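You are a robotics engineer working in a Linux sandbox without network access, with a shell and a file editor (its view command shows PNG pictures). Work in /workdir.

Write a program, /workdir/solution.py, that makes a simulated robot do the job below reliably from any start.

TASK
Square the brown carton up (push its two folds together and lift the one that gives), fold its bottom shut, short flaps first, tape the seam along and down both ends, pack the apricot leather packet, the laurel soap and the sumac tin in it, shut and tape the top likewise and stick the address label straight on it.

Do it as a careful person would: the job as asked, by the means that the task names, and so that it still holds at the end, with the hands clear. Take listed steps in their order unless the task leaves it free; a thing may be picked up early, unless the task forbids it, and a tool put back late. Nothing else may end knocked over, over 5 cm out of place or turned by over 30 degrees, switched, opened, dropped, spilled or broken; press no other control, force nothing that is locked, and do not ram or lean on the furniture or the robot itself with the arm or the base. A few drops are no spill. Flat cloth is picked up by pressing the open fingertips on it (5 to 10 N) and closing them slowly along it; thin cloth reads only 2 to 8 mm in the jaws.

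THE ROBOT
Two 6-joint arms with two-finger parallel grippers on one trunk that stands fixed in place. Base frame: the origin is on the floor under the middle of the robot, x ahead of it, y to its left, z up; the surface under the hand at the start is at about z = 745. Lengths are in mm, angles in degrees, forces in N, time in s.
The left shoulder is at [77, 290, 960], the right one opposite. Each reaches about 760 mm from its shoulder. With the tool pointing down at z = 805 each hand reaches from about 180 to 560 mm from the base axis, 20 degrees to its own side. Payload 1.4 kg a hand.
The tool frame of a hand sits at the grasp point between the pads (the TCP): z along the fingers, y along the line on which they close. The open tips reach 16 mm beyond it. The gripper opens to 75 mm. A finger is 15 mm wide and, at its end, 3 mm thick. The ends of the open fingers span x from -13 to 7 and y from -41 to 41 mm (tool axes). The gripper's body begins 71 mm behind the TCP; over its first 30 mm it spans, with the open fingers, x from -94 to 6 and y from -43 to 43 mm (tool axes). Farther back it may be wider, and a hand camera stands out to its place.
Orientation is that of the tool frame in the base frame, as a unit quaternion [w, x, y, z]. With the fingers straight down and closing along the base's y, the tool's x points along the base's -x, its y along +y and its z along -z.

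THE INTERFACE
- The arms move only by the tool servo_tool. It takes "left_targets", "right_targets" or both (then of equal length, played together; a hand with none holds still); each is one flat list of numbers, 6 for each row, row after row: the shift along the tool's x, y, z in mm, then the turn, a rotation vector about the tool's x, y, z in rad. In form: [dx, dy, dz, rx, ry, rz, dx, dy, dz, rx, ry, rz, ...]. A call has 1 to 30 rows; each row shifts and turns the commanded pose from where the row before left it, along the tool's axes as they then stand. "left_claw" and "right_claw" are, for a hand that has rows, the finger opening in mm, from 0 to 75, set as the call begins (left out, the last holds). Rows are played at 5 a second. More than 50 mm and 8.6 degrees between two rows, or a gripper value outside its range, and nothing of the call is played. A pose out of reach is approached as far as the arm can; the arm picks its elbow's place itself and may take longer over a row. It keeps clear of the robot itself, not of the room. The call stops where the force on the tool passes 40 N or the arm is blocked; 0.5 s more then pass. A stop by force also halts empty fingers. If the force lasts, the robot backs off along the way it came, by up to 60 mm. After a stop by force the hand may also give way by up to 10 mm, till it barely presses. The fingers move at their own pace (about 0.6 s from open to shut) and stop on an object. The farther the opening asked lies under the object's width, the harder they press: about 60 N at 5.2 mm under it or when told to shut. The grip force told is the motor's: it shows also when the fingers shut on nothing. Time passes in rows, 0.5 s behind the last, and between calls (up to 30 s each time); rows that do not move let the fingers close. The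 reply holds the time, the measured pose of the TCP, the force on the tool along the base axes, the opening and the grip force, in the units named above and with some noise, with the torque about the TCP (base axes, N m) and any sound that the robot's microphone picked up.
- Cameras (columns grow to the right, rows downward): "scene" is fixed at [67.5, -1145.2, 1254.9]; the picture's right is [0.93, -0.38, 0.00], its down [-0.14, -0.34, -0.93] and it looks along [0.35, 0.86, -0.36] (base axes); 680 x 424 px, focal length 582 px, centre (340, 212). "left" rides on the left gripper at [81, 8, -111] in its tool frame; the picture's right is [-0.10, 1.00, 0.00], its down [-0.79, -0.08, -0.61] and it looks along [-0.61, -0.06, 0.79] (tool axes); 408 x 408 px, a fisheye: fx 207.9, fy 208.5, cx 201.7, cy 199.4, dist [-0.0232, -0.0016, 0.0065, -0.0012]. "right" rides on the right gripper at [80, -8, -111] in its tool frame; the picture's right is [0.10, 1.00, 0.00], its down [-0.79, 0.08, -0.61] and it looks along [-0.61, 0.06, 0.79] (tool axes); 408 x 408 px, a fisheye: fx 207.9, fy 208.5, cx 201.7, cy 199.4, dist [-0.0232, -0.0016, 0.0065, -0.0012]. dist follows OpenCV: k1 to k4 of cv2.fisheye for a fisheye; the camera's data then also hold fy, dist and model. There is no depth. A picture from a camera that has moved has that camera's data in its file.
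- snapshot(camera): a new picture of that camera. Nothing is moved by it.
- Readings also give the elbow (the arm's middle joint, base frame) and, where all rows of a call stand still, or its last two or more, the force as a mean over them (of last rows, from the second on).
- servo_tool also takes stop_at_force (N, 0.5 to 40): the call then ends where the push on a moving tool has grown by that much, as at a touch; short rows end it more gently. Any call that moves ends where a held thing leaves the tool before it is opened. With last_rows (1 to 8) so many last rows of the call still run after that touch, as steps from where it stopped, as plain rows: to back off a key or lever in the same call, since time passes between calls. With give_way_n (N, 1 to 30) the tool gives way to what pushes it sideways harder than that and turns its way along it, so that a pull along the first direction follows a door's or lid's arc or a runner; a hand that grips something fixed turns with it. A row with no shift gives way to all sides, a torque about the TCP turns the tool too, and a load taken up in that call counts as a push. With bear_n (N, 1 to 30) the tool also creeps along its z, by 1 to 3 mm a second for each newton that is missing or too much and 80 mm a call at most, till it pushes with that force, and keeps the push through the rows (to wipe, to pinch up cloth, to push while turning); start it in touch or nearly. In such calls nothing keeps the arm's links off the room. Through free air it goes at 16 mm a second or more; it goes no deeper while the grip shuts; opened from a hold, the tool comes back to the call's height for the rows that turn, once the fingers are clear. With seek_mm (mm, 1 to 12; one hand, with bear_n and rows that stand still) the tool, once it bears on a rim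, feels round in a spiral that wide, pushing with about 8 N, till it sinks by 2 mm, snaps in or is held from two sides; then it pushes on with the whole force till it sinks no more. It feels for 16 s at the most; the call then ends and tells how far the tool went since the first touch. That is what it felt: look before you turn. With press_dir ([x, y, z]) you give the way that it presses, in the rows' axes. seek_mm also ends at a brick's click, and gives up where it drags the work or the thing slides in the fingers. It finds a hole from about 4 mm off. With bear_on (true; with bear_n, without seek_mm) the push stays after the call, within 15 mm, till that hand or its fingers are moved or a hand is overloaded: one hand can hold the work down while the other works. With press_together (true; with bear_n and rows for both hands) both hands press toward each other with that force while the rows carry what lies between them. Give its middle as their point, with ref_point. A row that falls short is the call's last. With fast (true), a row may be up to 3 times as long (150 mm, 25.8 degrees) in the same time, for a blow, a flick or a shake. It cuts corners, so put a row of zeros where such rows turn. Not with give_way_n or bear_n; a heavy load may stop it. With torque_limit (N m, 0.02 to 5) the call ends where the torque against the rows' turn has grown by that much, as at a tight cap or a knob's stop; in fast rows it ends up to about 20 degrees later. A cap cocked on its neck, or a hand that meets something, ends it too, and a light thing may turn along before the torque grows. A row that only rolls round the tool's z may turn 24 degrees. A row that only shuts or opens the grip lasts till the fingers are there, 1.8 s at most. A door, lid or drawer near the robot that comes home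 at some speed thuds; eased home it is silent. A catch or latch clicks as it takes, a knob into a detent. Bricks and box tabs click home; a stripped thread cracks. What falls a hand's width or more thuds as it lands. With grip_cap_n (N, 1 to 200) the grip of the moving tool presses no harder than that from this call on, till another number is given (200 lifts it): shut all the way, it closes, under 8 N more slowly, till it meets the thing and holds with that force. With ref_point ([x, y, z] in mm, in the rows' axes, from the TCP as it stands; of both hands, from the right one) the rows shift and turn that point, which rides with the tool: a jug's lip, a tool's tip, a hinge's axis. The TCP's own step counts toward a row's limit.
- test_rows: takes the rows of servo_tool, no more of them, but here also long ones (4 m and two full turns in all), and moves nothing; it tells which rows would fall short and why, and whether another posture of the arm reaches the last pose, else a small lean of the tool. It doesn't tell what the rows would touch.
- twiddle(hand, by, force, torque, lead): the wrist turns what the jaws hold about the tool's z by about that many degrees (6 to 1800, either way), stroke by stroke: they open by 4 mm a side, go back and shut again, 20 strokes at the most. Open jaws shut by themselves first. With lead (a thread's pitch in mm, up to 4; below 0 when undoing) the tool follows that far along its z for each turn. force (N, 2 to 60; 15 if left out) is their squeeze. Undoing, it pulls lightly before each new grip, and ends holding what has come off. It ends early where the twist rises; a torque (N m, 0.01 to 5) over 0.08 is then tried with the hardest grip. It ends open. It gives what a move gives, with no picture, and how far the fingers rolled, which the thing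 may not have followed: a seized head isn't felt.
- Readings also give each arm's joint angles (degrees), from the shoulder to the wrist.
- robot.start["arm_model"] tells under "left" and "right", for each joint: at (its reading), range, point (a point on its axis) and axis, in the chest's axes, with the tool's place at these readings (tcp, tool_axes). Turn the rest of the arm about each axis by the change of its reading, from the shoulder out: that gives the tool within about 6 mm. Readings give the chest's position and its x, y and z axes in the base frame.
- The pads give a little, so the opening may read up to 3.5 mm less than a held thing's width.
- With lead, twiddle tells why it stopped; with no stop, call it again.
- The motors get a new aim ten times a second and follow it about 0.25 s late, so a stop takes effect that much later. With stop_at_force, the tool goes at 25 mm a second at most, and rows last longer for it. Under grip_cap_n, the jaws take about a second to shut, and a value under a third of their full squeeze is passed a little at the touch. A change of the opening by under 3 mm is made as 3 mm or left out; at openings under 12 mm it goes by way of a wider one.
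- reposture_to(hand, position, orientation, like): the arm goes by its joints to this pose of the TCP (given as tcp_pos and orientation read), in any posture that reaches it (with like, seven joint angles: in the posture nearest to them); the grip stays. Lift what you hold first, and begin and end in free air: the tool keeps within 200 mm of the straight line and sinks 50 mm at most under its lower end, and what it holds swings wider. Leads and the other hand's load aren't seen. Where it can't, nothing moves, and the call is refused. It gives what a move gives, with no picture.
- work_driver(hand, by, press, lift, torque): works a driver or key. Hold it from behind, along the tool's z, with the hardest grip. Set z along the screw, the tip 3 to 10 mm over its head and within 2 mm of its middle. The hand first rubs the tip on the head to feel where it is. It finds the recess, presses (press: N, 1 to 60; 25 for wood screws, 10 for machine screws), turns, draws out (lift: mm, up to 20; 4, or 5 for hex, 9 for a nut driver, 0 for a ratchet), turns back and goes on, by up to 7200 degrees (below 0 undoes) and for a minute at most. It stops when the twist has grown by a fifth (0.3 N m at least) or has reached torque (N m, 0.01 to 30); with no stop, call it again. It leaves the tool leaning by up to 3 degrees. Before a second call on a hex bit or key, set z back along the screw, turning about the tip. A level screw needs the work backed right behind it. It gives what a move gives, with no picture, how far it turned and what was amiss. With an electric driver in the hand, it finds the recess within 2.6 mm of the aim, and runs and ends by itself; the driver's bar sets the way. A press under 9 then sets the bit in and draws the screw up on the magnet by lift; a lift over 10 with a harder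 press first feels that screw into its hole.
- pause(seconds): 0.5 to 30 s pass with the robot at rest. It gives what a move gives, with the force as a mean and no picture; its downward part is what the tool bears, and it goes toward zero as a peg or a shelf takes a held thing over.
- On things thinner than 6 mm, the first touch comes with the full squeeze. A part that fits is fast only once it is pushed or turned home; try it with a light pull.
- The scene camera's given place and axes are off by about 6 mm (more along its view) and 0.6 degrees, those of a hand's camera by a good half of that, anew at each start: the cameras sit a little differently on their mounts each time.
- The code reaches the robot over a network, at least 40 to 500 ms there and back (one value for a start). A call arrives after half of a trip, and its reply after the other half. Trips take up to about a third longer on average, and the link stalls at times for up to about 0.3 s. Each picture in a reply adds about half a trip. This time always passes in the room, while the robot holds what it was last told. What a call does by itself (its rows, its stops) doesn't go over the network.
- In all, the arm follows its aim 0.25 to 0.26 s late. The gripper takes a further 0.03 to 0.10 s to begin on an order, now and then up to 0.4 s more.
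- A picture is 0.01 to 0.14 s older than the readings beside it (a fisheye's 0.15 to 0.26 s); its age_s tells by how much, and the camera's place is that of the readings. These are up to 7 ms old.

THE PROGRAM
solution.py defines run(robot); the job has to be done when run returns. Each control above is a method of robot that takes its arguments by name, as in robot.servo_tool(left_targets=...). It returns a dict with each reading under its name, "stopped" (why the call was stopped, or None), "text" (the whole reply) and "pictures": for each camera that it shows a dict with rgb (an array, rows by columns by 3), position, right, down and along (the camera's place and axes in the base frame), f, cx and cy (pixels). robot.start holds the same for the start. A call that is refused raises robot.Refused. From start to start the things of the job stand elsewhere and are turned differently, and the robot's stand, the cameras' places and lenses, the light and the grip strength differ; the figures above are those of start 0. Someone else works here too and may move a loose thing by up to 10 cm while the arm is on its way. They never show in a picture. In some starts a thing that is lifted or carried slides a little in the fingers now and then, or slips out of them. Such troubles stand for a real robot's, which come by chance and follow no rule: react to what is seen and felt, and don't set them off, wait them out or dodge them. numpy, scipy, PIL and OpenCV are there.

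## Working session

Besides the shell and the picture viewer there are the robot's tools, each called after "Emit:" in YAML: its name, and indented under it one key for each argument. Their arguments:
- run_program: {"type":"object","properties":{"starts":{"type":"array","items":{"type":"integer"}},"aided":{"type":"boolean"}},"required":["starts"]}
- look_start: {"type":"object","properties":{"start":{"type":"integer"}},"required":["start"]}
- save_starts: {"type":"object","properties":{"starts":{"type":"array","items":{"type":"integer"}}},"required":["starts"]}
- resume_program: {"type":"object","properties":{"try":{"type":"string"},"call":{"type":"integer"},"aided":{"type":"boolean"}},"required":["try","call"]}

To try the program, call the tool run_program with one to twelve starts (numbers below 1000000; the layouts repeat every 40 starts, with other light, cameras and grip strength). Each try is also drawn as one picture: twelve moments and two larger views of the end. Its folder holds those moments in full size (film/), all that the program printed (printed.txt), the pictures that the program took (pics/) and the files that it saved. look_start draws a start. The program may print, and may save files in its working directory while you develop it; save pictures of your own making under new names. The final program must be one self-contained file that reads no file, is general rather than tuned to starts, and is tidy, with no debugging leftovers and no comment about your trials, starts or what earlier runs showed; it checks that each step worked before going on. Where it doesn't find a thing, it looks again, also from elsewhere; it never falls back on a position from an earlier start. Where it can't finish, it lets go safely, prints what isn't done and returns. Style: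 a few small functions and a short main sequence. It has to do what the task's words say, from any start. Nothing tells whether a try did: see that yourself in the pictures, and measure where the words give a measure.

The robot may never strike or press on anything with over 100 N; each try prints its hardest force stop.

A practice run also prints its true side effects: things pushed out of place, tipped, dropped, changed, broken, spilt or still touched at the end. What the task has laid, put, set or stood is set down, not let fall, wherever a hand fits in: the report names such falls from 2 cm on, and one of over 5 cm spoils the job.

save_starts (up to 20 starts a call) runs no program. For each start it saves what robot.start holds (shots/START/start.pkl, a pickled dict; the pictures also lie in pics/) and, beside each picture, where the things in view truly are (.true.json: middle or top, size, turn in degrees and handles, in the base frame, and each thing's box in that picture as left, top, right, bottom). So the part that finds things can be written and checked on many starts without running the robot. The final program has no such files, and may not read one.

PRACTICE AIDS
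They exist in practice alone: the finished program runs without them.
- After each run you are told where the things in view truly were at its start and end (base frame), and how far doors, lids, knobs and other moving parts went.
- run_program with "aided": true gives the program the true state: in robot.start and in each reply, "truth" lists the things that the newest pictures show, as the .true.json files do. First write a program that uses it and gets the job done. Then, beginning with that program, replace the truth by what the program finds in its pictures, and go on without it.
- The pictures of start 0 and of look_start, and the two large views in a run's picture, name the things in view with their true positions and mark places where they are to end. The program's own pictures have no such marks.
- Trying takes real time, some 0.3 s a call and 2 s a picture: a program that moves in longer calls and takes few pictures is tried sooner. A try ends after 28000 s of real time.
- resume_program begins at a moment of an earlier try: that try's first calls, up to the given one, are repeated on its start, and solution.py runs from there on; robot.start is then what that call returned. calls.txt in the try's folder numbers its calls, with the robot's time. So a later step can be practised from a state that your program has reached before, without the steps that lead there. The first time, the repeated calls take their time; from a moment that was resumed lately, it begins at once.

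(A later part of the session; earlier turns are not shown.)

View /workdir/v/a.png

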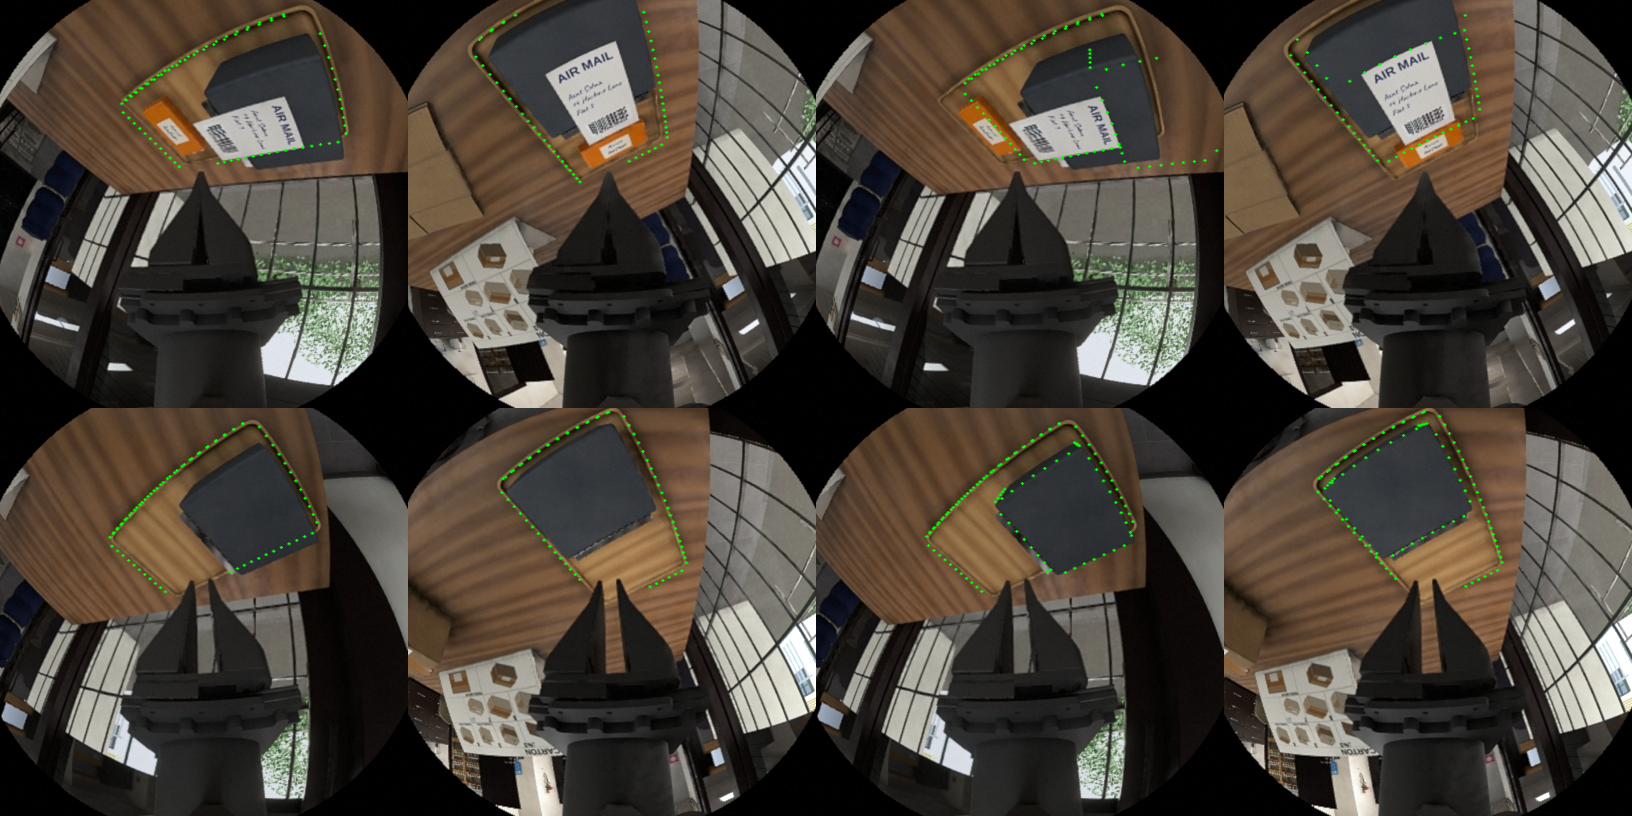

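```bash
cd /workdir; cat dev/devkit.py dev/e40.py dev/s42.py; cat dev/mk.sh dev/go.sh dev/dryall.sh; cat /tmp/ed.py
```

```text
# ---- development only
import pickle, os, time, traceback
np.set_printoptions(precision=1, suppress=True, linewidth=200)
class Spy:
    """counts calls, logs replies"""
    def __init__(s, robot): s.r = robot; s.start = robot.start; s.n = 0; s.log = []; s.last = {}; s.Refused = getattr(robot, 'Refused', Exception)
    def __getattr__(s, name):
        def call(**a):
            r = getattr(s.r, name)(**a); s.n += 1; s.last = r
            s.log.append((s.n, name, {k: v for k, v in r.items() if k != 'pictures'}))
            if r.get('stopped') or 'out of reach' in r['text']: dbg('  call', s.n, 'STOP', r['stopped'] or [l for l in r['text'].split('\n') if 'reach' in l])
            for l in r['text'].split('\n'):
                if 'sound' in l or 'heard' in l or 'microphone' in l: dbg('  call', s.n, l)
            return r
        return call
VIEWS = []
_look = Robot.look
def _spy_look(self, name):
    v = _look(self, name); v.n = self.robot.n; v.name = name; v.truth = self.robot.last.get('truth'); v.hands = {s: a.true() for s, a in self.arm.items()}
    if v.arm: v.motors, v.sense, v.aim = v.arm.motors, v.arm.sense, v.arm.aim
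    VIEWS.append(v); return v
Robot.look = _spy_look
_send = Robot.send
def _spy_send(self, steps, options):
    ok = _send(self, steps, options); self.robot.log[-1][2]['sent'] = {s: a.sent for s, a in self.arm.items()}
    return ok
Robot.send = _spy_send
def view_dict(v):
    d = dict(v.__dict__); d['arm'] = v.arm.side if v.arm else None; return d
def dump(g):
    pickle.dump(dict(views=[view_dict(v) for v in VIEWS], log=g.robot.log, arms={s: a.__dict__ for s, a in g.arm.items()}), open('log.pkl', 'wb'))
def checkpoint(g, name, **state):
    pickle.dump(dict(n=g.robot.n, arms={s: dict(a.__dict__) for s, a in g.arm.items()}, state=state, room=g.room, known=g.known), open(f'ck_{name}.pkl', 'wb'))
    dbg('checkpoint', name, 'at call', g.robot.n)
def fix_arm(a):
    a.twist = np.zeros((6, 4, 4)); a.twist[:, :3, :3] = np.cross(np.eye(3), a.axis[:, None]); a.twist[:, :3, 3] = np.cross(a.point, a.axis)
    a.thing = getattr(a, 'thing', None); a.load = getattr(a, 'load', []); a.rise = getattr(a, 'rise', 0.); a.tint = getattr(a, 'tint', np.array([.24, .36, 4.58]))
def restore(robot, path):
    d = pickle.load(open(path, 'rb')); g = Robot.__new__(Robot); g.robot = Spy(robot); g.robot.n = d['n']; g.reply = robot.start; g.arm = {}; g.heard = ''; g.tries = 0
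    g.room = Robot(robot).room if 'arm_model' in robot.start else Robot(type('S', (), dict(start=pickle.load(open('/workdir/shots/0/start.pkl', 'rb'))))).room
    g.room.update(d.get('room', {})); g.known = d.get('known', {})
    for s in SIDES:
        g.arm[s] = Arm.__new__(Arm); g.arm[s].push = np.zeros(3); g.arm[s].sense = np.zeros(6); g.arm[s].carry(); g.arm[s].__dict__.update(d['arms'][s])
        fix_arm(g.arm[s])
        if 'aim' not in d['arms'][s]: g.arm[s].aim = g.arm[s].aim_for(g.arm[s].row())
    return g, d['state']
def tell(g, tag=''):
    out = [tag]
    for s, a in g.arm.items():
        out.append(f"{s[0]} {a.true()[:3,3].round()} e{(a.true()[:3,3]-a.goal[:3,3]).round()} a{gap(a.true(),a.goal)[1]:.0f} F{a.force.round()} w{a.width:.0f}")
    dbg(g.robot.n, *out)
SHORT = {'back bottom flap': 'Bb', 'front bottom flap': 'Fb', 'left bottom flap': 'Lb', 'right bottom flap': 'Rb', 'back top flap': 'Bt', 'front top flap': 'Ft', 'left top flap': 'Lt', 'right top flap': 'Rt', 'left wall': 'L', 'right wall': 'R', 'back wall': 'B'}
KNOWN = {}
def carton_truth(g, tag=''):
    out = []
    for t in g.robot.last.get('truth') or []:
        KNOWN[t['name']] = t
        n = t['name'].replace('brown carton', '').strip()
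        if n in SHORT: out.append(f"{SHORT[n]}{t['now']:.0f}")
        elif n == '': out.append(f"C{np.array(t['centre']).astype(int)}y{t['yaw']:.0f}t{t.get('tilt')}")
    dbg('   ', tag, *sorted(out))
def snap(g, tag='', cams=('scene',)):
    for c in cams: v = g.look(c); v.tag = tag
    tell(g, tag); carton_truth(g)
def tip_at(g, s, x=-1.0, y=0.0): return at(g.arm[s].true(), [x, y, 16])

def aim(g, side, eye, target, up=(1, 0, 0), off=22):
    """tool pose whose camera is at eye and has the target 'off' degrees above the picture's centre"""
    z = unit(np.subtract(target, eye)); R = axes(z, -np.asarray(up, float)) @ ry(37.6 - off)
    return pose(np.asarray(eye, float) - R @ [81, 8 if side == 'left' else -8, -111], R)
def tell(g, tag=''):
    out = [tag]
    for s, a in g.arm.items():
        if s in QUIET: continue
        out.append(f"{s[0]} {at(a.true(), a.contact).round()} e{(at(a.true(), a.contact)-at(a.goal, a.contact)).round()} a{gap(a.true(),a.goal)[1]:.0f} P{a.felt()} w{a.width:.0f}")
    dbg(g.robot.n, *out)
QUIET = set()
def carton_truth(g, tag='', seen={}):
    out = []
    for t in g.robot.last.get('truth') or []:
        KNOWN[t['name']] = t
        n = t['name'].replace('brown carton', '').strip()
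        if n in SHORT: k, s = SHORT[n], f"{t['now']:.0f}"
        elif n == '' or 'tray' not in n and 'door' not in n and n != 'inside' and 'centre' in t: k, s = n[-5:] or 'C', f"{np.array(t['centre']).astype(int)}y{t.get('yaw',0):.0f}t{t.get('tilt')}"
        else: continue
        if seen.get(k) != s.replace('-0', '0'): out.append(k + s)
        seen[k] = s.replace('-0', '0')
    if out: dbg('   ', tag, *sorted(out))
_fit = fit
def fit(views, model, spread):
    x, q = _fit(views, model, spread); FITS.append(([v.n for v in views], model(x), model(0 * x)))
    if VERBOSE: dbg('      fit', [v.n for v in views][-4:], x, round(q, 2))
    return x, q
FITS = []; VERBOSE = True
_dump = dump
def dump(g):
    _dump(g); pickle.dump(FITS, open('fits.pkl', 'wb'))
def stages(robot, *steps, ck=None, first=0):
    global VERBOSE
    g = restore(robot, f'/workdir/runs/{ck}.pkl')[0] if ck else Robot(Spy(robot)); BOTS.append(g)
    try:
        for k, step in enumerate(steps, first):
            VERBOSE = step is not survey
            if not persist(g, step): print('GAVE UP', step.__name__); break
            checkpoint(g, f'{k}_{step.__name__}'); tell(g); carton_truth(g)
    finally: dump(g)
def best_view(g, side, p, normal, n=6000):
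    """a posture whose camera sees the point p on a surface with this normal"""
    arm = g.arm[side]; lo, hi = arm.limits(); rng = np.random.default_rng(0); sgn = 1 if side == 'left' else -1
    def score(q):
        F = arm.chain(q)[0]; eye = F[:, :3, :3] @ [81, 8 * sgn, -111] + F[:, :3, 3]; d = p - eye; dist = np.linalg.norm(d, axis=1); d /= dist[:, None]
        loc = np.einsum('nij,ni->nj', F[:, :3, :3], d); off = np.degrees(np.arccos(loc @ unit([-.2, 0, .98])))
        return np.minimum(-(d @ normal), .8) / np.maximum(dist, 150) * 200 - np.maximum(off - 18, 0) * .02 - np.maximum(30 - g.clearance(side, q), 0) * .05
    q = rng.uniform(np.maximum(lo + 6, [-60, -50, 25, -80, 0, -115]), np.minimum(hi - 6, [80, 80, 160, 85, 180, 115]), (n, 6)); s = score(q)
    for sc in (10, 6, 3, 2):
        q = np.clip(np.repeat(q[np.argsort(-s)[:10]], 100, 0) + rng.normal(0, sc, (1000, 6)), np.maximum(lo + 6, [-90, -90, 25, -90, -90, -115]), hi - 6); s = score(q)
    dbg('view score', s.max().round(2), q[s.argmax()].round()); return q[s.argmax()]
def inspect(g):
    """pictures of both end walls and the top"""
    B = g.known['box']; g.go('left', REST)
    for side, p, n in (('right', [-114, 0, 10], -B[:3, 0]), ('right', [114, 0, 10], B[:3, 0]), ('right', [0, 0, 59], UP)):
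        try: g.go(side, best_view(g, side, at(B, p), n), hold=2); g.look(side).tag = 'inspect'
        except Trouble as e: dbg(e)
    dbg([t for t in g.robot.last.get('truth') or [] if 'address' in t['name']])
import builtins
_LOG = []
def dbg(*a, **k):
    if os.getcwd() == '/tmp': return builtins.print(*a, **k)
    if not _LOG: _LOG.append(open('dev.txt', 'w'))
    builtins.print(*a, **k, file=_LOG[0], flush=True)
def print(*a, **k):
    dbg('TROUBLE', *a, **k)
    if os.getcwd() != '/tmp': builtins.print(BOTS[-1].robot.n, *a)
BOTS = []
_persist, _run, _count = persist, run, itertools.count()
def persist(g, step):
    global VERBOSE
    BOTS.append(g); VERBOSE = False
    ok = _persist(g, step); k = next(_count)
    if ok: checkpoint(g, f'{k}_{step.__name__}'); tell(g); carton_truth(g)
    else: print('GAVE UP', step.__name__)
    return ok
def run(robot):
    try:
        _run(Spy(robot))
        if 'box' in BOTS[-1].known: inspect(BOTS[-1])
    finally: dump(BOTS[-1])
from s37 import *
g=state('087_start155/ck_11_set_upright'); g.arm['right'].q=np.array(REST,float); a=g.arm['left']; a.width=75
print({k:(v[:3,3].round(),heading(v[:3,0]).round()) for k,v in g.known.items() if k in ('packet','label','label tray')}, g.known['edge'], g.room['wall'][0][0][:3,3], g.room['stand'][0][0][:3,3])
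for p in ([438,433.2],[444,426]):
  T=note(g,'packet',pose([*p,745],rz(129)))
  for slant, askew, tilt, about in itertools.product((0,), (0, 18, -18), (0, 10, 20, 30), (0,180)):
    grip = around(at(T, [0, 0, 17 + abs(slant) / 2]), T[:3, :3] @ rz(about + askew) @ rx(slant) @ hand(0, tilt))
    way=[grip, back(grip, 50), back(grip, 100)]; e=g.ease('left',way,('packet',*TRAYS,'table'))
    q,miss=a.reach(grip); c,r=a.balls(q); D={n:(g.spaces(c,[m for m in g.room if m!=n])[0]-r).min().round() for n in g.room if n not in ('packet','table',*TRAYS)}
    print(slant,askew,tilt,about,round(e),q.round(),round(miss),{k:v for k,v in D.items() if v<25})
#!/bin/bash
# mk.sh exp.py : solution.py = src + devkit + experiment
cd /workdir; cat src/[a-y]_*.py dev/devkit.py dev/all.py "$@" > solution.py
#!/bin/bash
# go.sh exp.py start : build + dry run
cd /workdir; rm -f v/a.png; dev/mk.sh $1; python3 dev/dry.py ${2:-14} > /tmp/dry.txt 2>&1; grep -E "DRY|TROUBLE" /tmp/dry.txt | cut -c1-160 | head -${3:-14}; grep -A40 Traceback /tmp/dry.txt | grep -v '\^\^' | tail -9 | cut -c1-200; echo built
#!/bin/bash
# dryall.sh exp.py starts... : dry runs, worst line per (function, kind)
cd /workdir; dev/mk.sh $1; shift
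echo "$@" | tr ' ' '\n' | OMP_NUM_THREADS=1 OPENBLAS_NUM_THREADS=1 xargs -P2 -I{} sh -c 'python3 dev/dry.py {} > /tmp/dry_{}.txt 2>&1'
python3 - "$@" <<'P'
import sys,re
for st in sys.argv[1:]:
    t=open(f'/tmp/dry_{st}.txt').read(); W={}
    for m in re.finditer(r'DRY: (\w+) \d+ (room \w+ \w+|body \w+ \w+|table \w+ \w+|arms \S+|short \w+) (.*)',t):
        if re.match(r'room \w+ (packet|soap|tin|gun)',m[2]) and m[1] in ('pick','grip_gun','lay_gun'): continue
        v=re.match(r'-?\d+',m[3]); k=m[1]+':'+m[2].replace('right','R').replace('left','L').replace('room ','').replace(' ','.')
        W[k]=min(W.get(k,99),int(v[0])) if v else ''
    tr=re.findall(r'TROUBLE.*',t)+(t.strip().split('\n')[-3:] if 'Traceback' in t else [])
    print(st,*[f'{k}{v}' for k,v in W.items()],*[x.replace("'","")[:170] for x in tr])
P
def sub(path, *pairs):
    t=open(path).read()
    for a,b in pairs:
        assert t.count(a)==1,(path,a,t.count(a))
        t=t.replace(a,b)
    open(path,'w').write(t)
```

```bash
cd /workdir; grep -n -E "rim|slid|tray|TROUBLE|STOP|checkpoint (1|19|20)_" runs/087_start141/dev.txt | cut -c1-220 | head -70; cat dev/util.py | head -80; cat dev/s37.py
```

```text
6:rim [-22.  122.   19.2] [-0.6  0.  -0.8]
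7:47 rim l [ 380.  368. 1004.] e[0. 0. 1.] a1 P[-0.1 -0.  -0.2] w0 r [ 443. -328.  767.] e[ 2. -2.  3.] a1 P[ 1.6  0.3 -3.6] w4
9:50 slid l [ 380.  368. 1004.] e[0. 0. 1.] a1 P[-0.1 -0.  -0.2] w0 r [ 462. -443.  767.] e[ 3. -4.  2.] a1 P[-0.2 -2.4 -0.4] w4
11:52 slid l [ 380.  368. 1004.] e[0. 0. 1.] a1 P[-0.1 -0.  -0.2] w0 r [ 462. -444.  767.] e[ 7. -9.  5.] a3 P[-0.3 -1.7 -0.5] w4
13:gun tray [ 442.8 -316.5  739.2] 179.0 0.7
14:rim [-87.    3.2  21. ] [-0.  -0.4 -0.9]
15:68 rim l [604. 463. 769.] e[2. 3. 3.] a1 P[-0.3 -0.4 -1.2] w4 r [ 379. -370. 1001.] e[-1. -1. -1.] a1 P[-0.   0.5  0.4] w20
17:  call 70 STOP stopped in row 15 (left hand): the held thing left the tool; the commanded pose is now the measured one
18:TROUBLE make_room: what the left hand held has slipped out
19:['make_room', 'bring_tray', 'drag_tray', 'move', 'play', '<genexpr>', '_spy_send', 'send']
22:gun tray [ 442.8 -316.5  738.9] 180.0 0.69
23:label tray [444.8 538.2 745.7] 92.0 0.46
24:rim [-87.   0.  21.] [ 0.  0. -1.]
25:  call 98 STOP stopped in row 2 (left hand): the force on the tool passed its limit at 44 N (the readings are from after the stop); the commanded pose is now the measured one
26:TROUBLE make_room: a hand has met something
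27:['make_room', 'bring_tray', 'drag_tray', 'settle', 'move', 'play', '<genexpr>', '_spy_send', 'send']
30:gun tray [ 442.7 -316.3  739.7] 180.0 0.65
31:label tray [536.5 535.8 743.2] 92.0 0.5
32:rim [ 87.  -62.   19.2] [ 0.  -0.6 -0.8]
33:127 rim l [595. 626. 763.] e[-1.  1. -1.] a0 P[ 0.7  0.2 -1.8] w4 r [ 379. -370. 1003.] e[-1. -2.  0.] a0 P[ 0.4  0.3 -0.8] w0
35:130 slid l [483. 652. 766.] e[9. 8. 1.] a3 P[-5.6 -1.3  1.7] w4 r [ 379. -370. 1003.] e[-1. -2.  0.] a0 P[ 0.4  0.3 -0.8] w0
37:132 slid l [474. 651. 766.] e[ 9. 15.  3.] a5 P[-5.5 -1.9  1. ] w5 r [ 379. -370. 1003.] e[-1. -2.  0.] a0 P[ 0.4  0.3 -0.8] w0
39:label tray [441.3 546.  745.8] 106.0 0.62
40:checkpoint 1_make_room at call 139
96:slid [-1.1  1.9]
97:slid [-1.2  2.6]
121:slid [-0.7  3.6]
149:slid [0.3 0.1]
210:slid [-0.7  3.9]
211:slid [0.1 1.5]
213:slid [-0.7  2.3]
214:slid [-0.7  1.7]
239:slid [-0.9  6.1]
267:slid [0.4 1.7]
303:checkpoint 19_return_gun at call 967
306:gun tray [ 445.2 -317.9  738.5] 179.0 0.67
307:rim [ -30. -122.   21.] [ 0.  0. -1.]
308:979 rim l [ 381.  367. 1000.] e[ 1. -1. -2.] a0 P[-0.6  0.1  1.8] w10 r [ 478. -198.  765.] e[ 1. -1. -1.] a0 P[-0.1  0.3 -1.1] w5
309:982 slid l [ 381.  367. 1000.] e[ 1. -1. -2.] a0 P[-0.6  0.1  1.6] w10 r [486. -89. 765.] e[ 1. -3. -1.] a2 P[-0.1  4.1 -2.9] w5
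311:984 slid l [ 381.  367. 1000.] e[ 1. -1. -2.] a0 P[-0.6  0.1  1.6] w10 r [485. -85. 765.] e[ 2. -2. -2.] a2 P[-0.4  3.9 -0.3] w5
313:gun tray [ 441.1 -201.5  739.6] 173.0 0.7
314:label tray [440.8 546.5 745.8] 106.0 0.61
315:rim [-87.    3.2  21. ] [ 0.  -0.4 -0.9]
316:TROUBLE return_trays: the label tray's rim is not between the fingers
317:['return_trays', 'bring_tray', 'drag_tray']
320:gun tray [ 440.8 -201.7  739.8] 173.0 0.66
321:label tray [441.  546.7 745.8] 106.0 0.61
322:rim [-87.    3.2  21. ] [ 0.  -0.4 -0.9]
323:TROUBLE return_trays: the label tray's rim is not between the fingers
324:['return_trays', 'bring_tray', 'drag_tray']
327:gun tray [ 441.  -202.   739.7] 173.0 0.7
328:label tray [441.3 546.7 746.1] 106.0 0.61
329:rim [-87.    3.2  21. ] [ 0.  -0.4 -0.9]
330:1068 rim l [467. 466. 771.] e[4. 3. 5.] a1 P[ 0.5 -0.2 -3.2] w4 r [ 378. -369. 1002.] e[-2. -1. -1.] a1 P[0.2 0.4 0.3] w40
331:1071 slid l [560. 463. 767.] e[-42.   3.   1.] a10 P[ 9.4  0.3 -3.6] w4 r [ 378. -369. 1002.] e[-2. -1. -1.] a1 P[0.2 0.4 0.3] w40
333:1073 slid l [607. 458. 765.] e[-36.   4.  -7.] a9 P[ 8.9  0.3 -2.7] w4 r [ 378. -369. 1002.] e[-2. -1. -1.] a1 P[0.2 0.4 0.3] w40
335:label tray [588.3 544.3 743.9] 103.0 0.55
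336:checkpoint 20_return_trays at call 1080
338:TROUBLE Done.
import sys,json,glob,os
for _f in sorted(glob.glob('/workdir/src/[a-y]_*.py')): exec(compile(open(_f).read(),_f,'exec'))
import pickle,traceback
dbg=print
np.set_printoptions(precision=1, suppress=True, linewidth=200)
def start(st): return pickle.load(open(f'/workdir/shots/{st%40}/start.pkl','rb'))
def truth(st):
    T={}
    for c in ('scene','left','right'):
        for t in json.load(open(f'/workdir/shots/{st%40}/pics/000_{c}.true.json'))['things']: T[t['name']]=t
    return T
def line(im,v,A,B,f=1,col=(0,255,0)):
    uv=(v.pixels(np.linspace(A,B,20))+.5)*f-.5
    cv2.polylines(im,[np.round(np.clip(uv,-5000,5000)*16).astype(np.int32)],False,col,1,cv2.LINE_AA,4)
def big(v,f): return cv2.resize(v.rgb[:,:,::-1],None,fx=f,fy=f,interpolation=cv2.INTER_CUBIC if f>=1 else cv2.INTER_AREA)
def grid(ims,n):
    h=max(i.shape[0] for i in ims); w=max(i.shape[1] for i in ims)
    ims=[cv2.copyMakeBorder(i,0,h-i.shape[0],0,w-i.shape[1],0) for i in ims]
    while len(ims)%n: ims.append(ims[0]*0)
    return np.vstack([np.hstack(ims[i:i+n]) for i in range(0,len(ims),n)])
def lastrun(k=-1): return sorted(glob.glob('/workdir/runs/*_start*'),key=lambda s:(int(s.split('/')[-1].split('_')[0]),os.path.getmtime(s)))[k]
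def fix_arm(a):
    a.twist = np.zeros((6, 4, 4)); a.twist[:, :3, :3] = np.cross(np.eye(3), a.axis[:, None]); a.twist[:, :3, 3] = np.cross(a.point, a.axis)
    a.load = getattr(a, 'load', []); a.rise = getattr(a, 'rise', 0.); a.tint = getattr(a, 'tint', np.array([.24, .36, 4.58]))
def fakebot(st=14):
    return Robot(type('S',(),dict(start=start(st))))
def load(d=None):
    d=d or lastrun()
    if not d.startswith('/'): d=sorted(glob.glob('/workdir/runs/'+d+'*'))[0]
    L=pickle.load(open(d+'/log.pkl','rb'));arms={}
    for s in SIDES: arms[s]=Arm.__new__(Arm);arms[s].__dict__.update(L['arms'][s]);fix_arm(arms[s])
    V=[]
    for x in L['views']:
        v=View.__new__(View);v.__dict__.update(x);v.arm=arms.get(x['arm']);v.balls=getattr(v,'balls',[]);v.covered=getattr(v,'covered',[]);V.append(v)
    return V,arms,L['log']
def label(im,t):
    im=np.ascontiguousarray(im);cv2.putText(im,str(t),(4,16),0,.55,(0,0,0),3);cv2.putText(im,str(t),(4,16),0,.55,(0,255,255),1);return im
def ortho(v,B,x0,x1,y0,y1,z,res=.5,step=20):
    X,Y=np.meshgrid(np.arange(x0,x1,res),np.arange(y1,y0,-res))
    im=cv2.remap(np.ascontiguousarray(v.rgb[:,:,::-1]),v.pixels(at(B,np.dstack([X,Y,X*0+z]))).astype(np.float32),None,cv2.INTER_CUBIC)
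    for x in range(int(np.ceil(x0/step))*step,x1,step):
        for y in range(int(np.ceil(y0/step))*step,y1,step): cv2.circle(im,(int((x-x0)/res),int((y1-y)/res)),2 if x%100==0 and y%100==0 else 1,(255,255,0),-1)
        cv2.putText(im,str(x),(int((x-x0)/res)-10,10),0,.35,(255,255,255))
    for y in range(int(np.ceil(y0/step))*step,y1,step): cv2.putText(im,str(y),(0,int((y1-y)/res)+4),0,.35,(255,255,255))
    return im
def save(im,n='a'): cv2.imwrite(f'/workdir/v/{n}.png',im)
def sheet(d=None,n=4,crop=(100,60,560,424),f=.8,sel=None,name='a'):
    V,_,_=load(d);ims=[]
    for v in (V if sel is None else V[sel]):
        if v.arm is None: im=v.rgb[crop[1]:crop[3],crop[0]:crop[2],::-1]
        else: im=v.rgb[:crop[3]-crop[1],:,::-1]
        ims.append(label(cv2.resize(im,None,fx=f,fy=f,interpolation=cv2.INTER_AREA if f<1 else cv2.INTER_CUBIC),f"{v.n} {getattr(v,'tag','')}"))
    save(grid(ims,n),name)
def mosaic(V,x0,x1,y0,y1,z,res=1.,step=50):
    X,Y=np.meshgrid(np.arange(x0,x1,res),np.arange(y1,y0,-res)); st=[]
    for v in V:
        if v.arm is None: continue
        uv=v.pixels(np.dstack([X,Y,X*0+z])).astype(np.float32)
        im=cv2.remap(v.rgb,uv,None,cv2.INTER_CUBIC).astype(np.float32); im[cv2.remap(v.clear(),uv,None,cv2.INTER_NEAREST)==0]=np.nan; st.append(im)
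    import warnings; warnings.simplefilter('ignore')
    im=np.nan_to_num(np.nanmedian(np.array(st),0)).astype(np.uint8)[:,:,::-1].copy()
    for x in range(int(np.ceil(x0/step))*step,x1,step):
        for y in range(int(np.ceil(y0/step))*step,y1,step): cv2.circle(im,(int((x-x0)/res),int((y1-y)/res)),1,(255,255,0),-1)
        cv2.putText(im,str(x),(int((x-x0)/res)-10,10),0,.35,(255,255,255))
    for y in range(int(np.ceil(y0/step))*step,y1,step): cv2.putText(im,str(y),(0,int((y1-y)/res)+4),0,.35,(255,255,255))
    return im
STS=[0,1,5,8,9,11,14,18,21,33,35,37]
def alltruth(st,V=()):
    T=truth(st)
    for v in V:
        for t in v.truth or []: T[t['name']]=t
    if 'label feeder' not in T:
        t=T['address label']; T['label feeder']=dict(t,centre=at(pose(t['centre'],rz(t['yaw'])),[0,33,-38]))
    if 'brown carton' not in T:
        t=T['brown carton inside']; T['brown carton']=dict(t,centre=at(pose(t['top'],rz(t['yaw'])),[0,50,-76]))
    return T

def resurvey(st,run='043'):
    """recalibrates a stored survey with the present model"""
    V,arms,_=load(f'{run}_start{st}'); H=[v for v in V if v.arm][:24]
from util import *
def state(ck):
    d=pickle.load(open(f'/workdir/runs/{ck}.pkl','rb')); g=fakebot(0); g.room=d['room']; g.known=d['known']
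    for s in SIDES: g.arm[s].__dict__.update(d['arms'][s])
    return g
if __name__=='__main__':
  for st in (0,6,27,19):
    g=state(f'078_start{st}/ck_lay_out'); C=g.known['carton']; a=g.arm['right']; a.width=28
    for z in (45,12,-2):
        q=g.posture('right',at_edge(C,-143,z)); c,r=a.balls(q); d=g.spaces(c,[n for n in g.room if n!='trunk'])[0]-r; k=d.argmin()
        print(st,z,q.round(),k,len(r),c[0,k].round(),r[k],d[k].round())
```

```bash
cd /workdir; for d in runs/087_*; do echo "$d $(grep -m1 "'carton'" $d/dev.txt | tr -d "' ")"; done; for d in runs/087_*; do echo $d; grep -E "^(tin|soap|packet) " $d/dev.txt | tr -s ' ' | tr '\n' ';' | cut -c1-600; echo; done
```

```text
runs/087_start129 {carton:[1.34,0.49],soap:[1.1,0.59],tin:[1.05,0.45],packet:[0.95,0.51],label:[1.06,0.5],gun:[1.34,0.57]}
runs/087_start131 {carton:[1.33,0.45],soap:[1.18,0.57],tin:[1.12,0.49],packet:[0.91,0.52],label:[1.06,0.51],gun:[1.33,0.55]}
runs/087_start141 {carton:[1.35,0.45],soap:[1.16,0.58],tin:[1.14,0.5],packet:[0.6,0.49],label:[1.15,0.53],gun:[1.43,0.52]}
runs/087_start146 {carton:[1.25,0.5],soap:[1.21,0.63],tin:[1.13,0.51],packet:[1.01,0.54],label:[1.06,0.55],gun:[1.41,0.54]}
runs/087_start155 {carton:[1.32,0.45],soap:[1.14,0.56],tin:[1.16,0.49],packet:[1.05,0.51],label:[1.02,0.31],gun:[1.29,0.55]}
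runs/087_start157 {carton:[1.21,0.51],soap:[1.18,0.6],tin:[1.18,0.48],packet:[0.81,0.52],label:[0.94,0.52],gun:[1.42,0.52]}
runs/087_start17 {carton:[1.25,0.46],soap:[1.19,0.6],tin:[1.16,0.58],packet:[1.12,0.51],label:[0.99,0.51],gun:[1.28,0.56]}
runs/087_start22 {carton:[1.29,0.5],soap:[1.11,0.61],tin:[1.21,0.54],packet:[1.04,0.5],label:[1.11,0.54],gun:[1.39,0.53]}
runs/087_start24 {carton:[1.27,0.5],soap:[1.19,0.62],tin:[1.19,0.56],packet:[1.14,0.5],label:[1.11,0.54],gun:[1.26,0.51]}
runs/087_start80 {carton:[1.31,0.45],soap:[1.15,0.59],tin:[1.21,0.57],packet:[1.12,0.44],label:[1.09,0.56],gun:[1.34,0.53]}
runs/087_start88 {carton:[1.33,0.48],soap:[1.13,0.6],tin:[1.1,0.55],packet:[1.19,0.57],label:[1.14,0.56],gun:[1.12,0.47]}
runs/087_start92 {carton:[1.21,0.48],soap:[1.13,0.55],tin:[1.18,0.43],packet:[1.03,0.49],label:[1.1,0.55],gun:[1.43,0.52]}
runs/087_start129
packet [510.9 416.3 738.8] 107.0 1.12 0.62;packet [507.8 414.5 740.1] 107.0 1.17 0.63;packet inside 0.65 [ 1. -35.4 -58.5];soap [ 538.5 -429.5 740.2] 92.0 1.17 0.63;soap [ 536.7 -431.8 738.6] 92.0 1.2 0.74;soap inside 1.2 [ -5.9 32.6 -58.5];tin [ 436.1 -426.9 742.4] 0.0 1.15 0.57;tin [ 441.7 -428.1 741.3] 0.0 0.81 0.55;tin inside 0.85 [ 56.2 32.7 -58.5];

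runs/087_start131
packet [533.6 435.9 740.8] 85.0 1.17 0.53;packet [532.4 439. 739.8] 85.0 1.17 0.66;packet inside 0.63 [ 0.2 -39.3 -57.8];soap [ 530.2 -430.2 738.3] 94.0 1.15 0.62;soap [ 530. -431.2 738.4] 94.0 1.2 0.7;soap inside 1.21 [ 2.6 34.4 -57.8];tin [ 427.7 -430.7 742.3] -0.0 1.17 0.59;tin [ 436.2 -429.3 739.8] 0.0 0.67 0.63;tin [ 427.3 -430.2 743.4] 0.0 1.25 0.63;tin inside 0.66 [ 63.7 31.1 -57.8];

runs/087_start141
packet [531.9 572.8 736.9] 106.0 1.09 0.61;packet [527.8 575.2 740.7] 106.0 0.86 0.64;packet inside 0.64 [ -3.8 -38.3 -57.6];soap [ 509.3 -404.2 739.8] 92.0 1.17 0.65;soap [ 507.3 -405.1 738.5] 92.0 1.19 0.73;soap inside 1.19 [ 6.7 33.4 -57.6];tin [ 406.7 -403.9 742.9] 8.0 1.27 0.61;tin [ 414.5 -403.2 740.5] 0.0 0.79 0.58;tin inside 0.85 [ 61. 35.7 -57.6];

runs/087_start146
packet [462.3 395.8 742.9] 24.0 1.2 0.64;packet [464.2 397.2 743.1] 25.0 1.2 0.65;packet inside 0.65 [ -5.1 -29.6 -60.6];soap [ 394.1 -346.1 742.2] 89.0 1.17 0.68;soap [ 392.8 -343.7 739.4] 89.0 1.24 0.69;soap inside 1.17 [ -6.6 32.4 -60.6];tin [ 494.2 -353.5 740.7] 0.0 1.19 0.55;tin [ 498.6 -354.6 740.1] 0.0 0.82 0.55;tin inside 0.86 [ 54.6 30.1 -60.6];

runs/087_start155
packet [438. 433.2 740.6] 129.0 1.18 0.54;packet [444.1 426. 737.4] 129.0 0.82 0.64;packet [436.2 432.1 742. ] 129.0 1.17 0.58;packet [438.1 432.8 740.8] 129.0 1.17 0.54;packet [436.6 431.9 742.4] 129.0 1.17 0.56;

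runs/087_start157
packet [433. 523.1 741.6] 103.0 1.16 0.64;packet [431.8 523.6 741.6] 103.0 1.15 0.66;packet inside 0.62 [ 1.3 -35.4 -57. ];soap [ 554.1 -391.2 742.5] 102.0 1.15 0.6;soap [ 553.7 -393. 740.3] 104.0 1.18 0.77;soap inside 1.2 [-13.9 34.5 -57. ];tin [ 500.7 -397.6 742.4] 0.0 0.77 0.54;tin [ 504.5 -396.8 741.8] 0.0 0.85 0.64;tin inside 0.85 [ 60.8 36.1 -57. ];

runs/087_start17
packet [471.3 277.6 739.4] 104.0 1.15 0.6;packet [469. 278.7 739.3] 101.0 1.12 0.65;packet inside 0.63 [ -1.8 -30.5 -58.8];soap [ 367.5 -356.5 742.9] 92.0 1.21 0.67;soap [ 365.8 -353.6 738.3] 92.0 1.24 0.73;soap inside 1.2 [ -1. 35.4 -58.8];tin [ 465.4 -357.3 742.1] -0.0 1.28 0.62;tin [ 470.8 -357. 739.8] -0.0 0.99 0.55;tin inside 0.69 [ 55.2 29. -58.8];

runs/087_start22
packet [489.2 362.3 740.1] 135.0 1.16 0.57;packet [489.2 362.2 737. ] 136.0 1.13 0.59;packet inside 0.65 [ 0.8 -35.4 -55.3];soap [ 383.3 -347.6 742.7] 86.0 1.16 0.68;soap [ 381.8 -345.7 737.8] 86.0 1.23 0.73;soap inside 1.21 [ 3. 34.4 -55.3];tin [ 481.1 -360. 741. ] 0.0 1.26 0.63;tin [ 485.9 -362. 739.6] 0.0 0.95 0.58;tin inside 0.02 [ 9. -66.6 -55.3];tin [ 462.2 -351.3 739.6] 0.0 1.25 0.6;tin [ 467.4 -352.6 739.7] 0.0 0.99 0.59;tin inside 0.84 [ 31.1 31. -55.3];

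runs/087_start24
packet [408.1 211.2 742.6] 165.0 1.07 0.64;packet [410.2 211.3 741.5] 165.0 1.11 0.61;packet inside 0.63 [ 2.1 -31.6 -58.6];soap [ 340. -358.2 742.4] 93.0 1.2 0.73;soap [ 338.6 -356.6 740.7] 94.0 1.24 0.75;soap inside 1.2 [ -1.1 35.4 -58.6];tin [ 438.5 -356.4 742.7] 0.0 1.26 0.64;tin [ 446.9 -356.3 739.7] 0.0 0.78 0.59;tin inside 0.94 [ 61. 35.8 -58.6];

runs/087_start80
packet [474.7 370.6 743.6] 1.0 1.18 0.69;packet [477.1 371. 739.5] 1.0 1.2 0.64;packet inside 0.66 [ -3.5 -38.3 -57.9];soap [ 330. -416.7 743.9] 102.0 1.13 0.57;soap [ 331.8 -416. 740.4] 102.0 1.19 0.72;soap inside 1.19 [ 1.6 30.6 -57.9];tin [ 427.6 -398.2 742.1] -0.0 1.27 0.69;tin [ 432.7 -398.8 740.9] 0.0 0.99 0.55;tin inside 0.96 [ 58.8 28.4 -57.9];

runs/087_start88
packet [424.7 313.2 740.5] 85.0 1.18 0.61;packet [424.1 314.2 739.7] 86.0 1.16 0.68;packet inside 0.65 [ -2.5 -34.4 -58.2];soap [ 484.7 -482.6 742.7] 118.0 1.18 0.62;soap [ 484.7 -484.4 736.6] 117.0 1.16 0.74;soap inside 1.2 [ 1.5 30.6 -58.2];tin [ 392.2 -523.5 743.8] 0.0 1.26 0.64;tin [ 400.1 -524.3 740.7] -0.0 0.78 0.56;tin inside 0.68 [ 56.8 37.2 -58.2];

runs/087_start92
packet [428.5 388.4 742.8] 18.0 1.18 0.63;packet [430.9 390.4 738.8] 18.0 1.21 0.66;packet inside 0.66 [ -4.9 -29.7 -60.8];soap [ 383.8 -381.2 741.4] 98.0 1.12 0.66;soap [ 381.5 -378.8 737.8] 99.0 1.18 0.71;soap inside 0.07 [-12.7 -27.8 -60.8];soap [ 382.7 -380. 741.2] 100.0 1.13 0.64;soap [ 380.4 -377.5 738. ] 99.0 1.18 0.73;soap inside 1.17 [ -2.9 31.5 -60.8];tin [ 482. -370.5 740.3] -0.0 1.22 0.58;tin [ 489.9 -369.1 736.9] 0.0 0.86 0.55;tin inside 0.87 [ 54.4 30.4 -60.8];
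```

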